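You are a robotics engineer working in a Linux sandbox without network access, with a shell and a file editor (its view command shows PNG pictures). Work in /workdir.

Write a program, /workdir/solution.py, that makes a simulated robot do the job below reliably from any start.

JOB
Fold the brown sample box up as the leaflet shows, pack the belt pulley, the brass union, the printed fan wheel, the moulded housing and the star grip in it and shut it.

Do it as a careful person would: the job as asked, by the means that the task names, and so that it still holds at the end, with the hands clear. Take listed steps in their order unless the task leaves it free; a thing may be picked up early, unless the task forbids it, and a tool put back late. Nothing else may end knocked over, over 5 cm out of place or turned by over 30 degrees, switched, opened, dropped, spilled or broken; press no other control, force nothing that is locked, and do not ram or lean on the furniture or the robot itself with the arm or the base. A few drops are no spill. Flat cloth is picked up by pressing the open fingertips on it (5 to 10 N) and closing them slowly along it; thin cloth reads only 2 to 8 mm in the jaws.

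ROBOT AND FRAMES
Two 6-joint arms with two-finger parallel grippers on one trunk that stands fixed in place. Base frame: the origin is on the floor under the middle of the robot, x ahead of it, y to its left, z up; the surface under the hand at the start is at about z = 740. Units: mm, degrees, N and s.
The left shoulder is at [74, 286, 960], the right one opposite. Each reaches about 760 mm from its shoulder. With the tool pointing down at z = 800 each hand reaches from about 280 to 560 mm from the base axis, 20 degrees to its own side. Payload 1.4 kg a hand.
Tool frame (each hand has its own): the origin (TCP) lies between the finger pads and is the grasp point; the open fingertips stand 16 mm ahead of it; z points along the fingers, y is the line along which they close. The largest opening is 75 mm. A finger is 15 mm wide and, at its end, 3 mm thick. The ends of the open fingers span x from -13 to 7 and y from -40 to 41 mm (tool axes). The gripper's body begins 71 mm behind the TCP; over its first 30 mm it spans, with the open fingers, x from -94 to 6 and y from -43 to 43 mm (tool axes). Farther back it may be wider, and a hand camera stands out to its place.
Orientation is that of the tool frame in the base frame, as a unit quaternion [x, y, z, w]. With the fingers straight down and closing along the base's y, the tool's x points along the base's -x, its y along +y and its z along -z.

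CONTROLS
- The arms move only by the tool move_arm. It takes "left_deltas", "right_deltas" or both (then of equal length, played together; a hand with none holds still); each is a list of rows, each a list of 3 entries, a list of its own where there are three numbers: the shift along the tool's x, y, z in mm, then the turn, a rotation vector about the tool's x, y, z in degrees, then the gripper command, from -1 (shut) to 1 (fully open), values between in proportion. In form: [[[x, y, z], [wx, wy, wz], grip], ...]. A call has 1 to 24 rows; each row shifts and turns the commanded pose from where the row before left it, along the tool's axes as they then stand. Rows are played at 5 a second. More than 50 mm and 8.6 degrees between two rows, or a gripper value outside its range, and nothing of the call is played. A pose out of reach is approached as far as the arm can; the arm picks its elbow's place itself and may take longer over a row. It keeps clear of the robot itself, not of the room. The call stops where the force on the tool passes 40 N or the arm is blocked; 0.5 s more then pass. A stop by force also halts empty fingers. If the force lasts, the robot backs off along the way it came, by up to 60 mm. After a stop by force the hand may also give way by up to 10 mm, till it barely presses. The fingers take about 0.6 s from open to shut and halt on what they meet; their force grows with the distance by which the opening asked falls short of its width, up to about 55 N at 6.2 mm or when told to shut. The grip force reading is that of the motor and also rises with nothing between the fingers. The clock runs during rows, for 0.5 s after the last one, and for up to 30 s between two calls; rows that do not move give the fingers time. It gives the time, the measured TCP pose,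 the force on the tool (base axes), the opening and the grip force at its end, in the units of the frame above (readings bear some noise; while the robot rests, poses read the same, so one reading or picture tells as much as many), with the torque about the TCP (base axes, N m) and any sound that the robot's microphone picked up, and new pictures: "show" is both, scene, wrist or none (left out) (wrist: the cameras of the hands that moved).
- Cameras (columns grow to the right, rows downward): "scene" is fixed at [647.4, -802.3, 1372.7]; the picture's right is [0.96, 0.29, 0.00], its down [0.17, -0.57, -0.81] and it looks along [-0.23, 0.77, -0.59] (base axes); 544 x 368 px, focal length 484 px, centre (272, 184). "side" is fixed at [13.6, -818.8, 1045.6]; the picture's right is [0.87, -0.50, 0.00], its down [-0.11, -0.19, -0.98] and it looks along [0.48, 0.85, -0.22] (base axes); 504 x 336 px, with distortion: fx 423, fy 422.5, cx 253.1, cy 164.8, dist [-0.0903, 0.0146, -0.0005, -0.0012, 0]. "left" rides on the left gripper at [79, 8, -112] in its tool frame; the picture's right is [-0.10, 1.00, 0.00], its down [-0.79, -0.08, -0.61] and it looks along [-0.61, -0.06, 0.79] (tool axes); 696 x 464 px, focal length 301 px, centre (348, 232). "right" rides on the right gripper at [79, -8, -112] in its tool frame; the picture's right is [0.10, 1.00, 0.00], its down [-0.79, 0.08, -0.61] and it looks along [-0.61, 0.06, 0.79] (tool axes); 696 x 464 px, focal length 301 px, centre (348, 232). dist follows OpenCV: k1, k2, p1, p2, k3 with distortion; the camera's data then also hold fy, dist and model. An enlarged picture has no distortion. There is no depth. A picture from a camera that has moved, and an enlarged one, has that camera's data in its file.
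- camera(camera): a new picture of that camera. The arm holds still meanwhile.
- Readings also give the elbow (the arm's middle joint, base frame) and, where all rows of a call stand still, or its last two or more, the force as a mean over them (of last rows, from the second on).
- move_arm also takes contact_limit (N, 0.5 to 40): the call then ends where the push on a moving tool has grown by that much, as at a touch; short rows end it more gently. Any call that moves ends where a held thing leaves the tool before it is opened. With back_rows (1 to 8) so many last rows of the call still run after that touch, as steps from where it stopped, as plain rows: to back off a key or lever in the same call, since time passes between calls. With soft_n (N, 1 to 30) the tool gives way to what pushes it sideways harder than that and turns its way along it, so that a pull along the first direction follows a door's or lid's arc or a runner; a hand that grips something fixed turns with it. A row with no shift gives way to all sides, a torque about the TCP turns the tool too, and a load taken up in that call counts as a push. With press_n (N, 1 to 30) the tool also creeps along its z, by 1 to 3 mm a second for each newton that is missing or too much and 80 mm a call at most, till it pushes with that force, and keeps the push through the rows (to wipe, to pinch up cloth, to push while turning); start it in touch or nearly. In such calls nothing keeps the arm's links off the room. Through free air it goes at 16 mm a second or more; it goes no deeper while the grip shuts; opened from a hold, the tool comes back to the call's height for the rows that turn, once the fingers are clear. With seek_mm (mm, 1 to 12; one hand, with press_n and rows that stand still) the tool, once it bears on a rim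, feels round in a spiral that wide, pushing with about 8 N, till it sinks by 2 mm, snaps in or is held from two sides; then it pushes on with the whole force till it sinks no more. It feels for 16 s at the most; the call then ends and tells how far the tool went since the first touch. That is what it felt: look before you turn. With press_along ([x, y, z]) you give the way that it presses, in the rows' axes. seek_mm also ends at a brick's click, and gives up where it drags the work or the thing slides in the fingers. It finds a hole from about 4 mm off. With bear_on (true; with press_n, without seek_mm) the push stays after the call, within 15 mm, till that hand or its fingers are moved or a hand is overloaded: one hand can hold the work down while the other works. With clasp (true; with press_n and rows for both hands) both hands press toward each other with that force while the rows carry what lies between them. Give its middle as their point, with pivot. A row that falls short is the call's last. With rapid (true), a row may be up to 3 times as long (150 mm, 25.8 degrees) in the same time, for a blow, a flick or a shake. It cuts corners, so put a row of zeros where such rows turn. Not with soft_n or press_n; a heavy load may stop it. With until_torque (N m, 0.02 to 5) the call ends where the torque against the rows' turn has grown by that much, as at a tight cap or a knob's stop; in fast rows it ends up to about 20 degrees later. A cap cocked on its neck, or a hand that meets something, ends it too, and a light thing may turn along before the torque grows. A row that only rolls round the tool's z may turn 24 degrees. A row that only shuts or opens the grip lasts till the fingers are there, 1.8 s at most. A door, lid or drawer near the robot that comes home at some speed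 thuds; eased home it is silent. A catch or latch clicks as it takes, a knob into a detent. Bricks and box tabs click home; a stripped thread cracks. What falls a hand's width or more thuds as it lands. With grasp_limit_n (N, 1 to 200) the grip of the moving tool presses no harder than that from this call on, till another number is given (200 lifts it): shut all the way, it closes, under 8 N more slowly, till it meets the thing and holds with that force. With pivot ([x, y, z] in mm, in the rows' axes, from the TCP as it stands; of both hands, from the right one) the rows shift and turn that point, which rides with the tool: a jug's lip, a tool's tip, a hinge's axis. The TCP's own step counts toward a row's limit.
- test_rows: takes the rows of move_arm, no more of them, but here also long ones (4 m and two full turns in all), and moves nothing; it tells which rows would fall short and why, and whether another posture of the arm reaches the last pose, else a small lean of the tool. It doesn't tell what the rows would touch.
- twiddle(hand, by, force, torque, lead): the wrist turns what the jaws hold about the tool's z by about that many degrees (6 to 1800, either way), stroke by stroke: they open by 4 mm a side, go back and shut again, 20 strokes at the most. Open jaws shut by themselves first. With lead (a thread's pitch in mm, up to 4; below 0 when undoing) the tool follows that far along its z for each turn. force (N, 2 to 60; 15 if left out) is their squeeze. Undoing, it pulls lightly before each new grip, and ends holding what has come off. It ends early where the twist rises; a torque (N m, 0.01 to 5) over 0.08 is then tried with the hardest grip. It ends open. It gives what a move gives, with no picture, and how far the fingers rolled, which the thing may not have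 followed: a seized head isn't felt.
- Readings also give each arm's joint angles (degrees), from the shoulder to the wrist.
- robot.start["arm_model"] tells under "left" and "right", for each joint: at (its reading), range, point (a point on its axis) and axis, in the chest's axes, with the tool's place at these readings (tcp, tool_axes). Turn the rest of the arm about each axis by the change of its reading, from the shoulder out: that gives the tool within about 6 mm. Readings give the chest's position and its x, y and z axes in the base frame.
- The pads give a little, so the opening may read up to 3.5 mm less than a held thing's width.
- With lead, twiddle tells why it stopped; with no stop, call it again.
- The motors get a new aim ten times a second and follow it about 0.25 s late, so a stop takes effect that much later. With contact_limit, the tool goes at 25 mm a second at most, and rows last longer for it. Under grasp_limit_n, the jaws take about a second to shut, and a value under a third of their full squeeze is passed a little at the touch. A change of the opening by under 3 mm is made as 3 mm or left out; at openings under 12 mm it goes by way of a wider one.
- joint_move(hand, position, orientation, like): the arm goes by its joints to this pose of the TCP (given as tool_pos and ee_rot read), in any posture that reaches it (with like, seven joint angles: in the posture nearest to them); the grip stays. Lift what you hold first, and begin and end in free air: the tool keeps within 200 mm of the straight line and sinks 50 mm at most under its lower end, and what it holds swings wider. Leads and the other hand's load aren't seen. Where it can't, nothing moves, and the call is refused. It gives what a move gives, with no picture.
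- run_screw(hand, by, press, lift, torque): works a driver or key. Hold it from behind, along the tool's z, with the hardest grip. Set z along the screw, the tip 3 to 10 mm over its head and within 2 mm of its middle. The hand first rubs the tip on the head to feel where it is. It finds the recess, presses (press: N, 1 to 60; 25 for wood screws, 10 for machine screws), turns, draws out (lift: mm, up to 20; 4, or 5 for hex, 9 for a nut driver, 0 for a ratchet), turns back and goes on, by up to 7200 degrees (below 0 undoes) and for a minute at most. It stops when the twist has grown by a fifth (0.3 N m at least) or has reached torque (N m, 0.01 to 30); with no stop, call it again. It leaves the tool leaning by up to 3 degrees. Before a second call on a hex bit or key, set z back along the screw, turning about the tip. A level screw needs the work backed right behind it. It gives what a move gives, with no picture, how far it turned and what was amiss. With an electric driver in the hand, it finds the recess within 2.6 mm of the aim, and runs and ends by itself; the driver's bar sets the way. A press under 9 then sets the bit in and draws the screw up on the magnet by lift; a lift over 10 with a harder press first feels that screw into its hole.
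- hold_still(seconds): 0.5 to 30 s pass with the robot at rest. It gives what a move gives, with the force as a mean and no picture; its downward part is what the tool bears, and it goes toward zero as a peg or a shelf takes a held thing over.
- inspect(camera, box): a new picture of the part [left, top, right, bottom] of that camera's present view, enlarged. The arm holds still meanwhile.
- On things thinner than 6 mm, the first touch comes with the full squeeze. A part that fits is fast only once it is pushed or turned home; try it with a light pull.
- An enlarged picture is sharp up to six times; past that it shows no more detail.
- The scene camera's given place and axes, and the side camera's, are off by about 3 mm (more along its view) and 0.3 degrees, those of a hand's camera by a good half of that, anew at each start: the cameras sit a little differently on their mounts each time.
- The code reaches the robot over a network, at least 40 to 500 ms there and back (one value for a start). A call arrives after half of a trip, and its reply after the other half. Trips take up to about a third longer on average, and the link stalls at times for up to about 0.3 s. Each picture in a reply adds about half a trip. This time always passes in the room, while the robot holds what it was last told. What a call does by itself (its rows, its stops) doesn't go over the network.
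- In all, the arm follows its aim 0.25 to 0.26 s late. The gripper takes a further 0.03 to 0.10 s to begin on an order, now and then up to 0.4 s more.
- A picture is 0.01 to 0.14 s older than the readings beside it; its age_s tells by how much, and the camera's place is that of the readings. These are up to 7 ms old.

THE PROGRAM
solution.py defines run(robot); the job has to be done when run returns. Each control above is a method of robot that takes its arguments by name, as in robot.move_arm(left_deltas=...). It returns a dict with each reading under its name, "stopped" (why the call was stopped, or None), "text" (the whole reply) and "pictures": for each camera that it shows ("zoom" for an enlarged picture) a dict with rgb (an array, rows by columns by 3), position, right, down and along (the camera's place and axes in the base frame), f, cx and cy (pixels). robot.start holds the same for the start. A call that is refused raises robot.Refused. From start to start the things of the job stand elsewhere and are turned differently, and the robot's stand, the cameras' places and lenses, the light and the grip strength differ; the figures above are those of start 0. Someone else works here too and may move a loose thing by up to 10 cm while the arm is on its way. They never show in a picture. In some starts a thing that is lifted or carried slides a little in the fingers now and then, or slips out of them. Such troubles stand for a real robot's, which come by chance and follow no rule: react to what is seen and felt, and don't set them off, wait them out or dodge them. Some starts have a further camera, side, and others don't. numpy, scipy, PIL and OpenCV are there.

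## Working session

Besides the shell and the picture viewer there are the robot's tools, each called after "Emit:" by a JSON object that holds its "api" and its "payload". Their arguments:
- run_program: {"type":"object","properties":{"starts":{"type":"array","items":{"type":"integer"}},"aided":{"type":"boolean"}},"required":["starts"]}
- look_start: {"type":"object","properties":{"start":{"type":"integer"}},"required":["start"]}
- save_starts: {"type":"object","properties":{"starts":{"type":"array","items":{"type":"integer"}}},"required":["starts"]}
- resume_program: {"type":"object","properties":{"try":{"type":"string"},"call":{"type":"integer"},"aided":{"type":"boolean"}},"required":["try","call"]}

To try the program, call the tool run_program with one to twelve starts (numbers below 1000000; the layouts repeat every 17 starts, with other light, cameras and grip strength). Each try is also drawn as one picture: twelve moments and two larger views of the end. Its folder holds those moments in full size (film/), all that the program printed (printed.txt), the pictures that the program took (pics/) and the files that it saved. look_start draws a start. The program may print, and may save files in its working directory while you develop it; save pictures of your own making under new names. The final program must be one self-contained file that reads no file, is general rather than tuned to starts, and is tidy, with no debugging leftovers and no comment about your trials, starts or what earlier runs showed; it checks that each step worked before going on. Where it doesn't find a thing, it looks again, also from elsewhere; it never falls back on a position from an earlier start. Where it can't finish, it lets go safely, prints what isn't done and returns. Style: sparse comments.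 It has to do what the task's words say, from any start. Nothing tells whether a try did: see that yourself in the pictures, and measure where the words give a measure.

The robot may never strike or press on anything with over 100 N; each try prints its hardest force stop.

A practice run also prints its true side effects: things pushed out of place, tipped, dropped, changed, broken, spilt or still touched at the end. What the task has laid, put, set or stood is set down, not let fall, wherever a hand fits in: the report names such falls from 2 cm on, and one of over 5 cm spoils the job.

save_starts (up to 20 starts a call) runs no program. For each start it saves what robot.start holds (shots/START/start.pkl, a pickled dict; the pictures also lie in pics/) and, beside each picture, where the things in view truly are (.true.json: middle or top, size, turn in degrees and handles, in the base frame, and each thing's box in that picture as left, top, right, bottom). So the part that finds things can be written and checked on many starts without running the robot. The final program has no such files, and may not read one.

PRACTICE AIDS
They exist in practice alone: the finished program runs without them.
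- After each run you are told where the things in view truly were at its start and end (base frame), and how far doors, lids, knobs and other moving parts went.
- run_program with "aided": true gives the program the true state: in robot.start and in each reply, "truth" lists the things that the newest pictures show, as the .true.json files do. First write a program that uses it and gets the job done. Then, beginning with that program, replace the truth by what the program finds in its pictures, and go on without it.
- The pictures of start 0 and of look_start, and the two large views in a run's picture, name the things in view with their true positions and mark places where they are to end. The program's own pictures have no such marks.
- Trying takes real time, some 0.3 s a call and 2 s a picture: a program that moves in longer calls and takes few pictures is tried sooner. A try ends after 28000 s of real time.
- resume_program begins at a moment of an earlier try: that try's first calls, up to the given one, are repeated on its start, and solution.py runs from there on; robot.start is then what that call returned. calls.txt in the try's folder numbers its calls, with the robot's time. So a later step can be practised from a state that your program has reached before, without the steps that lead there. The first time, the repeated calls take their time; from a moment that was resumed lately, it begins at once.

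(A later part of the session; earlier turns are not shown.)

```bash
cd /workdir && ls && wc -l src/*.py && cat dev/final && cat dev/b
```

```text
dev
pics
runs
shots
solution.py
src
start0
tmp
  194 src/a_geom.py
   72 src/b_model.py
  336 src/c_see.py
  149 src/d_move.py
  903 src/f_job.py
 1654 total
#!/usr/bin/env python3
"""builds the stripped solution.py"""
import glob,ast
s=''.join(open(f).read() for f in sorted(glob.glob('/workdir/src/[a-y]*.py')))
s=''.join(l for l in s.splitlines(True) if not l.rstrip().endswith('#D'))
ast.parse(s);open('/workdir/solution.py','w').write(s);print(len(s.splitlines()),'lines')
#!/usr/bin/env python3
"""dev/b [until=STEP] [from=RUN:MARK[:STEP]] [NAME=value ...]  builds a dev solution.py"""
import sys,glob,pickle,zlib,base64,ast
s=''.join(open(f).read() for f in sorted(glob.glob('/workdir/src/[a-y]*.py')))+open('/workdir/dev/y.py').read()
for a in sys.argv[1:]:
    k,v=a.split('=',1)
    if k=='until': s+=f'UNTIL={v!r}\n'
    elif k=='from':
        r,m,*st=v.split(':');d=sorted(glob.glob(f'/workdir/runs/{r}*'))[-1];b=pickle.load(open(d+'/marks.pkl','rb'))[m]
        s+=f'RESUMES.append(({(st or [m])[0]!r},{base64.b64encode(zlib.compress(b)).decode()!r}))\n';print('resume',d.split('/')[-1],'call',pickle.loads(b)['n'])
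    elif k=='add': s+=open(v).read()
    else: s+=f'{k}={v}\n'
ast.parse(s);open('/workdir/solution.py','w').write(s)
```

```bash
cd /workdir && sed -n 1,420p src/f_job.py
```

```text
# ---------------------------------------------------------------- the job

def touching(R, F, r, s, length, half=200, apart=0, y=0):
    """The pose, and the tool point, at which the finger at y touches the outside of the flap F with its tip at (r, s)."""
    points = finger_points(2 * abs(y))
    points = points[points[:, 1] * y >= 0]
    M = pose(R, at(F, [r, s, 0]) - R @ (TIP + Y * y))
    P = at(inv(F) @ M, points)
    i = np.argmax(np.where((P[:, 0] < length) & (abs(P[:, 1]) < half), P[:, 2], -np.inf))
    return pose(None, -F[:3, 2] * (P[i, 2] + HALF_CARD + apart)) @ M, points[i]


def facing(z, x):
    return hand((0, 0, 0), z, x)[:3, :3]


def inward(k, dip):
    """Fingers pointing from that hand's side toward the middle, the camera toward the robot."""
    return facing(lean(-90 * SIGN[k], dip), -X)


def tip_at(R, p, width=0, push=(0, 0, 0), pt=TIP, **more):
    return Way(pose(R, p - R @ pt), width, push, pt, **more)


def spoke(k, angle):
    return A([0, SIGN[k] * cos(angle), sin(angle)])


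def wing_grip(k, angle, width=0, r=18, lift=0, **more):
    """A grip on a wing of the lid, as if the lid lay flat."""
    p = A([188, 86 * SIGN[k], HALF_CARD]) + r * spoke(k, angle) + lift * spoke(k, angle + 90)
    return tip_at(facing(X * sin(10) - spoke(k, angle) * cos(10), -X), p, width, **more)


def wing_push(k, angle, force, dip=72, width=22, r=29, **more):
    """The outer finger pushing on a wing of the lid, as if the lid lay flat."""
    p = at(wing_grip(k, angle, 0, r, -HALF_CARD).M, TIP)
    pad = A([0, width / 2 * SIGN[k], 16])
    return tip_at(wing_grip(k, dip).M[:3, :3], p, width, spoke(k, angle + 90) * force, pad, **more)


def legs(*steps):
    return {k: [step[k] for step in steps] for k in steps[0]}


# u: where along the box to look at the result; least: the angles that the creases must keep
Step = namedtuple('Step', 'name action u least', defaults=(None, {}))
SPOTS = [(-22, 50), (-22, -50), (-22, 0), (30, 25), (30, -25)]


class Job:
    def __init__(self, robot):
        self.robot = robot
        self.world = World(TABLE)
        self.hands = Hands(robot, self.world)
        self.home = pose(None, (402, 0, TABLE))
        self.views, self.votes, self.holder = {}, {}, None
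        self.spots, self.missed, self.slips = list(SPOTS), [], 0

    def go(self, plan, frame=None, **options):
        B = self.world.box() if frame is None else frame
        plan = {k: [w.seen_from(B) for w in (ways if isinstance(ways, list) else [ways])] for k, ways in plan.items()}
        audit(self, plan)  #D
        if not self.hands.move(plan, **options):
            raise (Slipped if 'left the tool' in self.hands.reply['stopped'] else Failed)('the arm was stopped')
        if options.get('look'):
            for k in plan:
                self.look(k)

    def track(self, *steps):
        """Goes step by step, making up for what the soft arms have given way. Gives the lead that this took."""
        lead = dict.fromkeys(steps[0], np.zeros(3))
        for step in steps:
            self.go({k: way.shifted(np.clip(lead[k], -20, 20)) for k, way in step.items()}, rest=1)
            for k, way in step.items():
                lag = at(way.M, way.pt) - at(self.here(k).M, way.pt)
                if TRACE: rep(self, f'track {I(lag)}', k, way.pt, names=TRACE, zoom=([180, 0, 30], 220))  #D
                lead[k] = lead[k] + lag * [.8, .8, 0]
        return lead

    def travel(self, plan, ceiling=75, frame=None, carrying=False, **options):
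        """Takes the hands over the box, and round each other, to these ways."""
        B = self.world.box() if frame is None else frame
        starts = {k: self.hands.where(k) for k in SIGN}
        ends = {k: plan[k].seen_from(B) if k in plan else Way(starts[k]) for k in SIGN}
        rim = self.world.rim()

        def between(k, t, out):
            q = ik(k, starts[k])[0] * (1 - t) + ik(k, ends[k].M)[0] * t
            p = at(starts[k], TIP) * (1 - t) + at(ends[k].M, TIP) * t
            if k in plan:
                p[1] += SIGN[k] * out * sin(180 * t)
                below = rim[np.linalg.norm(rim[:, :2] - p[:2], axis=1) < (58 if carrying else 50), 2]
                p[2] = max(p[2], TABLE + ceiling, below.max(initial=0) + 18)
            way = tip_at(fk(k, q)[:3, :3], p, ends[k].width if t else None, speed=40)
            home = unit([60 - p[0], 300 * SIGN[k] - p[1], 0])
            return way.shifted(home * max(0, 6 - 1.1 * ik(k, way.M)[1]))
        for out in range(0, 151, 30):
            gaps = [gap(*(between(k, t, out).M for k in SIGN)) for t in np.linspace(0, 1, 13)]
            if min(gaps[1:-1]) > min(35, gaps[0], gaps[-1]) - 1:
                break
        stages = max(5, int(max(apart(starts[k], ends[k].M) for k in plan) / 20) * carrying)
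        ways = {k: [between(k, t, out) for t in np.linspace(0, 1, stages)] + [ends[k]] for k in plan}
        for k in self.hands.lost & set(plan):
            self.go({k: ways[k][0]}, np.eye(4), carrying=carrying)
            self.hands.resync(k)
        self.go(ways, np.eye(4), carrying=carrying, **options)

    def look(self, k):
        view = self.views[k] = self.hands.view(k)
        before = spy_look(self, view)  #D
        if self.hands.reply[k + '_width'] > 74:
            self.world.fit_mount(view)
        self.votes[k] = self.world.update(view)
        spy_looked(self, view, before, self.votes[k])  #D

    def sees_box(self):
        return all(map(agrees, self.votes.values()))

    def arrive(self, plan, **options):
        """Travels there and makes sure that the box is as believed."""
        for _ in range(2):
            B = self.world.box()
            self.travel(plan, look=True, **options)
            check(any(agrees(self.votes[k]) for k in plan), 'the box is not as expected')
            if apart(B, self.world.box()) < 15:
                break

    def holds_card(self, k):
        check(1 < self.hands.reply[k + '_width'] < 14, 'the card is not between the fingers')

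    def here(self, k):
        return Way(inv(self.world.box()) @ self.hands.where(k))

    def flap(self, name, angle):
        return flap_frame(name, {**self.world.angles(), name: angle})

    def survey(self, stations):
        frame = pose(None, np.clip(self.world.box()[:3, 3], [340, -70, 0], [450, 70, 2000]))
        for p, z, x in stations:
            self.go({k: Way(hand(A(p) * [1, s, 1], z * [1, s, 1], A(x) * [1, s, 1]), 75, swing=True, speed=40)
                     for k, s in SIGN.items()}, frame, look=True)

    def parts_seen(self, k, on_card=False):
        view = self.views[k]
        C = self.world.camera(view)
        box = view.silhouette(inv(C) @ self.world.box(), folded(self.world.angles()))
        parts = find_parts(view, C, self.world.box()[2, 3], box, on_card)
        print('parts', k[0], *[I(middle(p)) + ',' for p in parts])  #D
        return parts

    def find_box(self, mm, deg, *hands):
        pic = self.robot.camera(camera='scene')['pictures']['scene']
        shots = [(pic, camera_pose(pic))] + [(self.views[k].pic, self.world.camera(self.views[k])) for k in hands]
        self.world.place(search_box(shots, self.world.angles(), self.world.box(), mm, deg))
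        self.world.loosen(15, 4)

    def calibrate(self):
        self.world.place(self.home)
        self.find_box(260, 60)
        self.survey([([-60, 150, 170], lean(-20, 85), [-1, .3, 0]), ([-20, 150, 110], lean(-80, 60), [0, 1, 0]),
                     ([-20, 145, 130], lean(0, 72), [-.25, 1, 0]), ([0, 110, 90], lean(-60, 70), [-.2, -1, 0])])
        check(self.sees_box(), 'the box was not found')
        rep(self, 'calibrated')  #D

    def withdraw(self):
        """Lowers what a hand may carry, eases both hands, lets go and draws them up and away."""
        for k in SIGN:
            if self.hands.width[k] == 0 and self.hands.reply[k + '_width'] > 15:
                way = Way(self.hands.where(k), speed=6)
                self.hands.move({k: way.shifted(Z * (TABLE + 5 - at(way.M, TIP)[2]))}, rest=2)
        self.hands.limit, self.holder = 200, None
        for _ in range(3):
            ways = {k: Way(self.hands.where(k), speed=10) for k in SIGN}
            wide = {k: min(75, self.hands.reply[k + '_width'] + 14 * (self.hands.reply[k + '_width'] > 1)) for k in SIGN}
            out = {k: w.shifted(-50 * w.M[:3, 2] * (w.M[2, 3] < TABLE + 150), width=wide[k]) for k, w in ways.items()}
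            if self.hands.move({k: [w, w.but(width=wide[k]), w.but(width=wide[k]), out[k]] for k, w in ways.items()}):
                break
        self.hands.lost = set(SIGN)
        self.travel({k: self.station(k, 290, 290) for k in SIGN}, 150, np.eye(4))

    def refold(self, names, hands):
        for name in names:
            gain = self.world.refold([self.views[k] for k in hands], *(('back', 'lid') if name == 'lid' else [name]))
            if gain > 450: print('  refold', name, round(gain), round(self.world.angle(name)), *self.robot.a(name))  #D

    def recover(self, step):
        """After a mishap: finds the box and its creases anew, and puts it back in its place."""
        self.withdraw()
        self.world.loosen(15, 5)
        for name in step.least:
            self.world.expect(name, self.world.angle(name), 6)
        for x in (340, 290, 390):
            self.scan(*SIGN, x=x, y=230)
            if not self.sees_box():
                self.find_box(130, 40, *SIGN)
            elif x != 340:
                break
            self.refold(FLAPS, SIGN)
        rep(self, f'recovered {I(self.world.x[36:38])} {I(self.world.x[41:])}')  #D
        if step.u is not None and not self.at_home(20, 7):
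            if not self.has_tray():
                self.clear()
            self.straighten()
        self.overlook(step.u or 0)

    def has_tray(self):
        return self.world.angle('front') > 75

    def station(self, k, x, y):
        return Way(hand([x, y * SIGN[k], 900], lean(-90 * SIGN[k], 85), -X + Y * SIGN[k] * .3), 75, swing=True, speed=40)

    def scan(self, *hands, x=290, y=290):
        """Looks down on the table beside the box."""
        self.go({k: self.station(k, x, y) for k in hands}, np.eye(4), look=True)

    def clear(self):
        """Moves the parts that lie where the hands will work farther out."""
        self.scan(*SIGN, y=230)
        for k, s in SIGN.items():
            for _ in range(8):
                parts, on_card = [], self.slips > 0 and self.world.angle('left side') < 20
                for x in (290, 390):
                    self.scan(k, x=x, y=230)
                    parts += [p for p in self.parts_seen(k, on_card) if is_new(p, parts)]
                near = [p for p in parts if middle(p)[1] * s < 205 and self.can_take(k, p)]
                if not near:
                    break
                self.fetch(k, near[0], parts, self.set_aside, on_card)
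            self.scan(k)

    def set_aside(self, k, way, others):
        taken = np.vstack([self.world.rim()[:, :2]] + others)
        spots = np.mgrid[290:500:10, 230:400:10].reshape(2, -1).T * [1, SIGN[k]]
        shifts = [A([*d, 0]) for d in spots[cdist(spots, taken).min(1) > 52] - at(way.M, TIP)[:2]]
        goal = way.shifted(min(shifts, key=lambda d: np.linalg.norm(d) - 10 * min(room(k, way.shifted(d).M) - 8, 0)))
        self.travel({k: goal.shifted(Z * 24)}, 28, np.eye(4), carrying=True)
        self.set_down(k, goal.shifted(Z * -.5), np.eye(4))

    def at_home(self, mm, deg):
        D = inv(self.home) @ self.world.box()
        return np.linalg.norm(D[:2, 3]) < mm and abs(turn_of(D)[2]) < deg

    def straighten(self):
        """Slides the box to where both hands can work on it."""
        for _ in range(5):
            if self.at_home(8, 2.5):
                return
            if self.has_tray():
                self.slide(self.home)
                self.let_go()
                self.overlook()
                continue
            B, flat = self.world.box(), all(self.world.angle(f'{k} side') < 6 for k in SIGN)
            u = np.clip(385 - B[0, 3], -150 if flat else -45, 45)
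            spots = {k: A([u, s * (110 if flat and u > -105 else 58), 2.8]) for k, s in SIGN.items()}
            self.arrive({k: tip_at(B[:3, :3].T @ inward(k, 65), p + Z * 60) for k, p in spots.items()})
            B = inv(self.home) @ self.world.box()
            self.world.place(self.home)
            goal = pose(None, X * max(0, -90 - u))

            def ways(t, up=0, press=0, drag=0, **more):
                return {k: tip_at(inward(k, 65), at(blend(B, goal, t, np.zeros(3)), p) + Z * up, 0,
                                  unit(at(goal, p) - at(B, p) + 1e-6) * drag - Z * press, speed=10, **more) for k, p in spots.items()}
            self.go(legs(ways(0, 20), ways(0), ways(0, 0, 6)))
            self.track(*[ways(t, 0, 6, 1.8) for t in (.4, .8, 1, 1)])
            self.go(legs(ways(1, 0, 6), ways(1), ways(1, 30)))
            self.world.place(self.home @ goal)
            self.world.loosen(12, 5)
            self.overlook()
            rep(self, f'straight {I(self.world.x[36:42])}')  #D
        check(self.at_home(15, 5), 'the box would not slide to its place')

    def hold(self, k, u, v, push=(0, 0, -15), dip=52, R=None):
        """Ways that put a fingertip on flat card and press it to the table."""
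        R, p = inward(k, dip) if R is None else R, A([u, v, 4.4])
        return [tip_at(R, p + Z * 55), tip_at(R, p, speed=10), tip_at(R, p, push=push, speed=10)]

    def let_up(self, k, rise=45):
        way = self.here(k)
        return [way.but(speed=8), way.shifted(Z * 12, speed=5), way.shifted(Z * rise)]

    def tip_by_edge(self, k):
        """Lifts the blank by the friction of one pad on its edge, till the far side wall keeps a bend."""
        o, s = OTHER[k], SIGN[k]
        R = inward(k, 83)
        pad = A([0, 35 * np.sign(R[1, 1] * s), 16])
        crease = A([30, -s * 91.3, HALF_CARD])

        def edge(angle, out=0, up=0, press=0, down=0, **more):
            T = rot(X, s * angle)
            lift = (.2 + 1.3 * min(angle / 12, 1)) * (press > 0) - down
            return tip_at(R, crease + T @ [0, s * (228.2 + out), up - HALF_CARD], 70, T @ [0, -s * press, lift], pad, **more)
        hold = self.hold(o, 30, -s * 116, (0, s, -17))
        self.arrive({o: hold[0], k: edge(0, 8, 30)})
        self.go({o: hold[1:], k: edge(0, 8, 30)})
        for press in (7.5, 7.5, 8.5, 6, 7.5):
            self.go({k: [edge(0, 7, 6, speed=15), edge(0, 7, down=2, speed=5)]})
            self.go({k: edge(0, press=press, down=2, speed=8), o: hold[2].but(push=(0, (press - 3.5) * s, -17))}, rest=1)
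            rep(self, 'in', k, pad)  #D
            self.go({k: [edge(0, press=press, speed=5)] + [edge(a, press=press, speed=v) for a, v in ((2, 5), (12, 14), (24, 14), (36, 14))]})
            rep(self, 'top', k, pad, [f'{o} side', f'{o} wing'], zoom=([0, 0, 50], 330))  #D
            if at(self.here(k).M, pad)[1] * s > 76:
                break
            self.go({k: [edge(36, 25), edge(0, 14, 40)], o: hold[2]})
        else:
            raise Failed('the blank keeps slipping off the finger')
        self.go({k: [edge(22, press=4, speed=12), edge(13, press=4, down=1.3, speed=12), edge(12, speed=8), edge(12, 12, speed=8)], o: hold[2]})
        self.go({o: self.let_up(o), k: edge(12, 20, 20)})
        self.world.loosen(4, 2)
        self.world.expect(f'{o} side', 12, 5)
        self.world.expect(f'{o} wing', 3, 3)
        rep(self, 'set', names=[f'{o} side', f'{o} wing'])  #D

    def sweep_side(self, k, top=150):
        o, s, name = OTHER[k], SIGN[k], f'{k} side'

        def under(angle, gap=0, force=4, **more):
            dip = np.interp(angle, [15, 90, 150], [55, 78, 88])
            F = self.flap(name, angle)
            M, pt = touching(inward(k, dip), F, np.interp(angle, [15, 60], [41, 36]), 0, 45.6, apart=gap)
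            slant = max(0, dip - 4 - angle)
            push = rot(X, s * slant) @ F[:3, 2] * force / cos(slant)
            return Way(pose(None, Z * max(0, 2 - at(M, TIP)[2])) @ M, 0, push, pt, **more)
        hold = self.hold(o, 0, -s * 15, (0, s * 1.5, -16))
        self.arrive({o: hold[0], k: tip_at(inward(k, 55), [0, s * 150, 40])})
        start = self.world.angle(name)
        self.go({o: hold[1:], k: [tip_at(inward(k, 55), [0, s * 144, 10], speed=10), tip_at(inward(k, 55), [0, s * 144, 2], push=-Z, speed=6)]})
        self.go({k: under(start, force=0, speed=5).but(push=-Z)}, rest=1)
        rep(self, 'under', k, names=[name], zoom=([0, s * 130, 10], 90))  #D
        self.go({k: [under(a, speed=6) for a in np.linspace(start + 4, 60, 5)]})
        rep(self, 'a60', k, names=[name])  #D
        self.go({k: [under(a, force=3.5, speed=8) for a in np.linspace(75, top, 7)]}, rest=2)
        rep(self, f'a{top}', k, names=[name], zoom=([0, s * 70, 10], 150))  #D
        folded_over = at(self.here(k).M, TIP)[2] > 20
        self.go({k: [under(a, force=0, speed=15) for a in (130, 110, 90, 70)] + [under(70, 5, 0).shifted(Z * 50)]})
        self.go({o: self.let_up(o)})
        self.world.loosen(3, 2)
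        self.world.expect(name, 72 if folded_over else start, 4 if folded_over else 15)
        rep(self, 'rest', names=[name])  #D
        check(folded_over, 'the finger missed the wall')

    def tip_by_wall(self, k, name, hold, top=34, u=20, rake=15):
        """Lifts the box by a side wall till the flap that the other hand holds down keeps a bend."""
        o, wall = OTHER[k], f'{k} side'
        axis, point = CREASES[name]

        def grip(angle=0, width=0, out=0, force=0, **more):
            F = self.flap(wall, self.world.angle(wall))
            M = hand(at(F, [22 + out, 0, 0]) + X * u, X * sin(rake) - F[:3, 0] * cos(rake), -X)
            D = about(axis, -angle, point)
            lever = at(D @ M, TIP) - point
            lift = np.cross(lever, axis)
            return Way(D @ M, width, lift * force * 260 / (lift @ lift), **more)
        self.arrive({o: hold[0], k: grip(0, 40, 50)})
        self.go({o: hold[1:], k: [grip(0, 40, speed=12), grip(0, 40)]})
        self.go({k: grip()}, rest=2)
        self.holds_card(k)
        self.go({k: [grip(a * top, force=1, speed=8) for a in (.35, .7, 1)]})
        rep(self, 'top', k, names=[name, wall], zoom=([0, 0, 50], 330))  #D
        self.holds_card(k)
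        self.go({k: grip(.55 * top, speed=8)})
        self.go({o: self.let_up(o)})
        self.go({k: [grip(0, speed=8), grip(0), grip(0, 40), grip(0, 40), grip(0, 40, 55)]})
        self.world.loosen(4, 2)
        self.world.expect(name, .55 * (top - 12), 4)
        rep(self, 'set', names=[name, wall])  #D

    def raise_side(self, k):
        name = f'{k} side'
        if self.world.angle(name) < 15 and k == 'left':
            self.tip_by_edge('right')
        elif self.world.angle(name) < 15:
            self.tip_by_wall('left', name, self.hold(k, 20, -116))
        self.sweep_side(k)

    def turn_ear(self, k, end):
        name = f'{k} {end} ear'
        first, top, rest = (30, 114, 58) if end == 'front' else (0, 138, 73)
        first = max(first, self.world.angle(name))

        def grip(angle, width=0, out=0, **more):
            F = self.flap(name, angle)
            up = F[:3, 1] * np.sign(F[2, 1])
            return Way(hand(at(F, [42, 0, 0]) + up * (out - 4), -up, -F[:3, 0]), width, **more)
        self.travel({k: grip(first, 60, 50)})
        self.go({k: [grip(first, 60, speed=12), grip(first)]}, rest=1)
        rep(self, f'{end} ear', k, names=[name, f'{k} side'])  #D
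        self.go({k: [grip(a, speed=14) for a in np.linspace(first, top, 6)[1:]]}, rest=1)
        rep(self, 'top', k, names=[name, f'{k} side'], zoom=([0, SIGN[k] * 70, 20], 200))  #D
        self.holds_card(k)
        self.go({k: [grip(a, speed=15) for a in np.linspace(top, rest, 4)[1:]] + [grip(rest, 24), grip(rest, 24), grip(rest, 24, 50)]})
        self.world.expect(name, rest, 5)
        rep(self, 'rest', names=[name, f'{k} side'])  #D

    def fold_ears(self, k):
        o, s = OTHER[k], SIGN[k]
        hold = self.hold(o, -20, -s * 25, (0, 0, -10), 60)
        self.arrive({o: hold[0], k: tip_at(inward(k, 75), [-10, s * 120, 90], 75)})
        self.go({o: hold[1:]})
        for end in ('front', 'back'):
            if self.world.angle(f'{k} {end} ear') < 50:
                self.turn_ear(k, end)
        self.go({o: self.let_up(o, 70)})

    def roll_front(self):
        """Raises the front wall against the ears, rolls the inner wall over them and presses its tabs into the floor."""
        k, o = 'left', 'right'
        if self.world.angle('front') < 12:
            self.tip_by_wall(k, 'front', self.hold(o, -106, -22, (1, 0, -15), R=facing(lean(50, 68), -Y)), 50, 5, -14)
        R = facing(lean(-90, 81), Y)

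        def rear(u, z, push=(0, 0), width=0, **more):
            """The finger on the box's side, with its tip at u, z."""
            return tip_at(R, A([u, 50, z]), width, [push[0], 0, push[1]], A([0, width / 2 * np.sign(R[0, 1]), 16]), **more)

        def edge(a, force=1.8, gap=0, **more):
```

```bash
cd /workdir && sed -n 420,903p src/f_job.py | cut -c1-220 | head -250
```

```text
        def edge(a, force=1.8, gap=0, **more):
            push = A([cos(8), sin(8)]) * force / sin(a + 8)
            return rear(-73.5 - gap - 98 * cos(a), 98 * sin(a) - np.interp(a, [40, 90], [12, 22]), push, **more)

        def over(b):
            n = A([cos(b), -sin(b)])
            u, z = A([-69, 46.9]) + 33 * A([sin(b), cos(b)]) - 2 * n
            return rear(u, z, 6 * n + [.8, 0], max(0, min(u + 80, b)), speed=6)

        def hook(a, force=0, clear=0, **more):
            width = np.interp(a, [40, 70], [75, 30])
            return tip_at(R, A([-69.5 - clear - 95 * cos(a), np.interp(a, [30, 70], [20, 45]), 95 * sin(a) - 9]), width, A([cos(15), 0, sin(15)]) * force / sin(a + 15),
                          A([0, -width / 2 * np.sign(R[0, 1]), 16]), **more)

        def side(angle, width=0, out=0, push=(0, 0, 0), **more):
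            F = self.flap('right side', angle)
            return Way(hand(at(F, [14 + out, 0, 0]) + X * 18, -F[:3, 0], -X), width, push, **more)
        lean_out = self.world.angle('right side')
        hold = [side(lean_out, 30, 60), side(lean_out, 30, speed=12), side(lean_out), side(lean_out), side(lean_out, push=[-1, 0, -12])]
        self.arrive({o: hold[0], k: rear(-85, 110, width=75)})
        start = self.world.angle('front')
        self.go({o: hold[1:], k: [hook(start, 0, 7).shifted(Z * 30)]})
        rep(self, 'held', o, names=['front', 'right side', 'right front ear'])  #D
        self.holds_card(o)
        self.go({k: hook(start, 0, 7, speed=12)})
        self.go({k: [hook(start, 1.5, speed=5)] + [hook(a, 1.9, speed=8) for a in np.linspace(start + 8, 82, 6)]})
        rep(self, 'hooked', k, names=['front', 'top'])  #D
        self.go({k: [hook(60, speed=15), hook(40, speed=15), hook(40, 0, 5).shifted(Z * 25), edge(40, 0, 8).shifted(Z * 25)]}, rest=1)
        rep(self, 'let go', k, names=['front', 'top'])  #D
        self.go({k: [edge(40, 0, 8, speed=12), edge(40, 1, speed=5)] + [edge(a, speed=8) for a in np.linspace(50, 90, 5)]})
        self.go({o: side(90, push=[-1, 0, -12], speed=8)})
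        names = ['front', 'top', 'inner', 'left front ear', 'left side', 'right front ear', 'right side']  #D
        rep(self, 'up', k, names=names)  #D
        for b in (30, 60, 90):
            self.go({k: [over(b - 15), over(b)]})
            rep(self, f'b{b}', k, names=names, zoom=([-60, 0, 40], 220))  #D
        for _ in range(6):
            self.go({k: [rear(-38, 38, [.5, -7], 40, speed=4), rear(-39, 28, [0, -6], 34, speed=4)]}, rest=1)
            rep(self, 'z28', k, names=names, zoom=([-60, 0, 40], 220))  #D
            if at(self.here(k).M, TIP)[2] < 36:
                break
            self.go({k: rear(-38, 45, [1, -3], 42, speed=5)}, rest=5)
            rep(self, 'eased', k, names=names)  #D
        wall = tip_at(R, A([-65.6, 50, 14]), push=-2 * Z)
        for _ in range(3):
            for force in (5, 7.5, 10):
                self.go({k: rear(-41, 14, [0, -force], 30, speed=5)}, rest=1)
                rep(self, 'z14', k, names=names, zoom=([-60, 0, 40], 220))  #D
                if at(self.here(k).M, TIP)[2] < 18:
                    break
            self.go({k: [rear(-71 + w, 14, [0, -2], w, speed=3) for w in (20, 10)] + [wall]}, rest=3)
            rep(self, 'shut', k, names=names, zoom=([-60, 0, 40], 220))  #D
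            if self.hands.reply[k + '_width'] < 11:
                break
        self.holds_card(k)
        self.go({o: [side(90), side(90, 30), side(90, 30), side(90, 30, 60)]})
        clicks, spot = self.hands.clicks, at(self.here(k).M, TIP) * [1, 0, 0] + [0, -45, 50]
        for u in (0, 3, -3):
            press = [tip_at(inward(o, 50), spot + [u, 0, up], 0, -Z * f, speed=v) for up, f, v in ((14, 0, 20), (0, 0, 6), (0, 8, 6), (0, 21, 6))]
            self.go({o: press[:2]})
            self.hands.limit = 10
            self.go({o: press[2:], k: wall}, rest=3)
            rep(self, 'seat', o, names=names)  #D
            self.go({o: [press[1], press[0].but(speed=6)]})
            if self.hands.clicks > clicks:
                break
        self.hands.limit = 200
        self.go({k: [wall.but(width=36, push=np.zeros(3))] * 3})
        self.go({o: press[1:]}, rest=2)
        rep(self, 'seat', o, names=names)  #D
        self.go({o: [press[1], press[0], press[0].shifted([0, -40, 30])], k: [wall.but(width=36, push=np.zeros(3)).shifted(Z * z) for z in (0, 0, 60)]})
        rep(self, 'free', o, names=names)  #D
        for name, angle in (('front', 89.6), ('top', 85), ('inner', 94)):
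            self.world.expect(name, angle, 1.5)
        for name in ('left side', 'right side', 'left front ear', 'right front ear'):
            self.world.expect(name, 89.3, .7)
        self.world.loosen(6, 4)
        check(self.hands.clicks > clicks, 'the tabs did not click home')

    def overlook(self, u=0):
        """Looks at the box with the free hands."""
        self.world.loosen(4, 2)
        self.arrive({k: tip_at(facing(lean(-90 * s, 78), [-1, .6 * s, 0]), [u + 25, 105 * s, 100], 75)
                     for k, s in SIGN.items() if k != self.holder})

    def clasp(self, k, width=0, out=0, push=(0, 0, 0), **more):
        """A grip on the double front wall, the hand leaning out to its side."""
        R = facing(lean(-90 * SIGN[k], 48), Y * SIGN[k])
        return tip_at(R, A([-65.6, 54 * SIGN[k], 28 + out]), width, push, **more)

    def take_hold(self, k):
        if self.holder != k:
            o = OTHER[k]
            self.let_go()
            self.travel({k: self.clasp(k, 40, 42), o: tip_at(inward(o, 80), [30, 125 * SIGN[o], 95], 75)})
            self.go({k: [self.clasp(k, 40, speed=15), self.clasp(k), self.clasp(k), self.clasp(k, push=(0, 0, -10))]})
            self.holds_card(k)
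            self.holder = k

    def let_go(self):
        k, self.holder = self.holder, None
        if k:
            self.go({k: [self.clasp(k), self.clasp(k, 36), self.clasp(k, 36), self.clasp(k, 36, 45)]})

    def slide(self, goal):
        """Slides the tray there by its front wall, and keeps hold of it."""
        k = 'left' if goal[1, 3] > self.world.box()[1, 3] + 20 else 'right'
        self.take_hold(k)
        self.go({k: [self.clasp(k), self.clasp(k, speed=12).moved(inv(self.world.box()) @ goal)]}, rest=1)
        self.world.place(goal)
        self.world.loosen(5, 2)

    def squeeze_ear(self, k):
        """Folds a back ear flat against its side wall, so that it springs back to square."""
        s, name = SIGN[k], f'{k} back ear'

        def jaws(u, inner, outer=99, z=24, drag=0, **more):
            return tip_at(inward(k, 90), [u + 5, s * (inner + outer) / 2, z], outer - inner, (-drag, 0, 0), **more)
        self.travel({k: jaws(98, 55, z=65)})
        self.go({k: [jaws(98, 55, speed=15), jaws(66, 55, drag=.5, speed=8), jaws(42, 56, 96, drag=1, speed=8),
                     jaws(32, 66, 93, drag=1, speed=5), jaws(30, 82.7, 92.7, drag=.5)]}, rest=2)
        rep(self, 'ear flat', k, names=[name], zoom=([50, s * 70, 20], 160))  #D
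        self.go({k: [jaws(32, 66, 95), jaws(45, 55, speed=10), jaws(76, 55, speed=10), jaws(76, 55, z=70)]})
        self.world.expect(name, 90, 2)
        rep(self, 'ear rest', k, names=[name])  #D

    def square_ears(self):
        self.home = pose(None, (340, 0, TABLE))
        self.slide(self.home)
        for k in SIGN:
            self.take_hold(OTHER[k])
            self.overlook(20)
            self.go({OTHER[k]: self.clasp(OTHER[k], push=(0, 0, -10))})
            self.squeeze_ear(k)

    def raise_back(self):
        k, o = 'right', 'left'
        s = SIGN[k]
        self.take_hold(o)
        R = facing(lean(-55 * s, 38), lean(-145 * s, 0))

        def behind(back, lid=0, force=0, gap=0, tilt=0, **more):
            F = about(Y, -tilt, [-70, 0, 0]) @ flap_frame(f'{k} wing', {**self.world.angles(), 'back': back, 'lid': lid, f'{k} wing': 0})
            M, pt = touching(R, F, 14, -10 * s, 38.4, apart=gap)
            return Way(M, 0, (F[:3, 2] - .5 * s * Y) * force, pt, **more)
        under = behind(0, gap=15, tilt=20)
        self.travel({k: under.shifted([-10, 50 * s, 30])})
        self.go({o: self.clasp(o, speed=6).moved(about(Y, -20, [-70, 0, 0]))})
        self.go({k: [under.shifted([-10, 50 * s, 5], speed=12), under.but(speed=12)]})
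        rep(self, 'under', k, names=['back', 'lid'], zoom=([120, 0, 40], 300))  #D
        self.go({o: [self.clasp(o, speed=6), self.clasp(o, push=(1, 0, -10))], k: behind(38, force=1.3, speed=8)})
        self.go({k: [behind(a, 7, 1.4, speed=12) for a in (55, 70, 82, 90)] + [behind(90, 20, 2.2, speed=8)]}, rest=1)
        rep(self, 'back up', k, names=['back', 'lid', 'right back ear', 'left back ear'], zoom=([80, 0, 80], 300))  #D
        away = behind(38, 2, gap=12)
        self.go({k: [behind(75, 8, speed=15), behind(42, 2, speed=15), away, away.shifted([0, 60 * s, 10]), away.shifted([-70, 65 * s, 60])]})
        self.world.expect('back', 39, 5)
        self.world.expect('lid', 2, 2)
        rep(self, 'rest', k, names=['back', 'lid', 'right wing'], zoom=([120, 0, 90], 220))  #D

    def fold_tuck(self):
        """Lifts the lid on one finger till the tuck lies in line with the jaws, then pinches and turns it."""
        k, low = 'right', self.world.angle('back')
        self.take_hold(OTHER[k])

        def grip(back, angle, width=0, r=20, lift=0, **more):
            F = flap_frame('tuck', {**self.world.angles(), 'back': back, 'tuck': angle})
            return Way(hand(at(F, [r, 0, lift]) + Y * 55 * SIGN[k], -F[:3, 0] * cos(47) - Y * sin(47) * SIGN[k], -Y * SIGN[k]), width, **more)

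        def under(t):
            back, angle, width = low + (68 - low) * t, 65 - 53 * t, 68 - 44 * t
            return grip(back, angle, width, 4 + 15 * t, width / 2 - 38 * sin(angle) - 2, speed=14)
        self.travel({k: grip(low, 65, 68, 52, -15)}, ceiling=150)
        self.go({k: [grip(low, 65, 68, 4, -15, speed=12)] + [under(t) for t in (0, .33, .66, 1)]}, rest=2)
        rep(self, 'lifted', k, names=['tuck', 'back', 'lid'], zoom=([120, 0, 90], 260))  #D
        self.go({k: grip(68, 12)}, rest=2)
        rep(self, 'pinched', k, names=['tuck', 'back', 'lid'], zoom=([120, 0, 90], 260))  #D
        self.holds_card(k)
        self.go({k: [grip(b, a, speed=20) for b, a in ((60, 35), (52, 58), (45, 82), (42, 106), (42, 128))]}, rest=1)
        rep(self, 'turned', k, names=['tuck', 'back', 'lid'], zoom=([120, 0, 90], 260))  #D
        self.holds_card(k)
        self.go({k: [grip(42, 100, speed=20), grip(42, 70, speed=20), grip(42, 70, 30), grip(42, 70, 30), grip(42, 70, 30, 55)]})
        self.world.expect('tuck', 69, 4)
        self.world.expect('back', 38, 4)
        self.let_go()

    def at_wings(self, down, way, *args, **more):
        """Both hands' ways at the wings, with the lid rocked that much of the way down to the table."""
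        D = blend(folded(self.world.angles())['lid'], np.eye(4), down, CREASES['back'][1])
        return {k: way(k, *args, **more).seen_from(D) for k in SIGN}

    def flatten_wing(self, k, hold):
        """With the lid on the table: pushes a wing over till it lies on the lid."""
        s, push = SIGN[k], partial(wing_push, k)
        force, outside = 6.3 if self.world.angle(f'{k} wing') < 78 else 3, push(35, 0, 68, 50, 22, speed=8)
        names = ['left wing', 'right wing']  #D
        self.go({OTHER[k]: hold.but(push=(0, 2.5 * s, -16)), k: [push(66, 0, 68, r=22, speed=5), outside]})
        for _ in range(3):
            rep(self, 'open', k, outside.pt, names=names, zoom=([180, 0, 30], 220))  #D
            self.go({k: push(66, 1.5, r=22, speed=6)})
            lead = self.track(*[{k: push(a, force, r=r, speed=5)} for a, r in ((80, 22), (100, 22), (120, 24), (140, 27))])[k]
            rep(self, f'lead {I(lead)}', k, names=names)  #D
            if -32 < lead[1] * s < 14:
                break
            self.go({k: [push(120, 0, r=55), push(50, 0, 68, 50, 68), push(35, 0, 68, 50, 50), outside]})
        self.go({k: [push(158, 5.8, speed=5), push(174, 12, speed=5)], OTHER[k]: hold.but(push=(0, s, -12))}, rest=2)
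        rep(self, 'flat', k, names=names, zoom=([120, 0, 60], 260))  #D

    def fold_wings(self):
        """Bends both wings up, rocks the lid on to the table and lays them flat, so that they spring back to square."""
        both, first = self.at_wings, {k: np.clip(self.world.angle(f'{k} wing'), 36, 80) for k in SIGN}

        def grip(k, t, *args, **more):
            return wing_grip(k, first[k] + (80 - first[k]) * t, *args, **more)
        names = ['left wing', 'right wing', 'back', 'lid', 'tuck']  #D
        self.travel(both(0, grip, 0, 60, 58, -15), ceiling=110)
        self.go(both(0, grip, 0, 60, 16, -15, speed=12), rest=2)
        self.go(legs(both(0, grip, 0, 30, 16, -8), both(0, grip, 0)), rest=2)
        rep(self, 'pinched', 'left', names=names, zoom=([120, 0, 60], 260))  #D
        for k in SIGN:
            self.holds_card(k)
        self.go(legs(*[both(t, grip, t, speed=15) for t in (.25, .5, .75, 1)]), rest=1)
        rep(self, 'rocked', 'left', names=names, zoom=([120, 0, 60], 260))  #D
        self.flatten_wing('left', grip('right', 1, speed=8))
        self.flatten_wing('right', wing_push('left', 174, 0))
        self.go(legs(*[both(1, wing_push, a, f, speed=8) for a, f in ((160, 3), (130, 1.5), (105, .5), (90, 0))],
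                     both(1, grip, 1, 22, 22, 4), both(1, grip, 1, 0, 22)), rest=2)
        self.go(legs(*[both(t, grip, 1, 0, 22, speed=15) for t in (.66, .33, 0)]), rest=1)
        rep(self, 'rocked back', 'left', names=names, zoom=([120, 0, 60], 260))  #D
        self.go(legs(both(0, grip, 1, 26, 22), both(0, grip, 1, 26, 22), both(0, grip, 1, 26, 62)))
        self.world.expect('back', self.world.angle('back') - 4, 3)
        for k in SIGN:
            self.world.expect(f'{k} wing', 82, 4)
        rep(self, 'rest', names=names, zoom=([120, 0, 60], 260))  #D

    def nudge_wings(self):
        """Leaves both wings leaning in, so that they will pass between the side walls."""
        def push(angle, force=0, r=20, **more):
            return self.at_wings(0, wing_push, angle, force, 72, 0, r, **more)
        names = ['left wing', 'right wing', 'back', 'lid', 'tuck']  #D
        self.travel(push(66, r=56), ceiling=110)
        self.go(legs(push(45, speed=12), push(80, .6, speed=5), push(96, 1.5, speed=5), push(108, 2.2, speed=5)), rest=2)
        rep(self, 'nudged', 'left', names=names, zoom=([120, 0, 60], 260))  #D
        self.go(legs(push(100, .5, 36, speed=8), push(94, r=62)))
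        self.world.expect('back', self.world.angle('back') - 2, 3)
        for k in SIGN:
            self.world.expect(f'{k} wing', 98, 4)

    def can_take(self, k, part):
        x, y = middle(part) * [1, SIGN[k]]
        return x > 180 and y > 0 and np.hypot(x - 60, y - 300) < 600 and sum(not is_new(part, [p]) for p in self.missed) < 3
```

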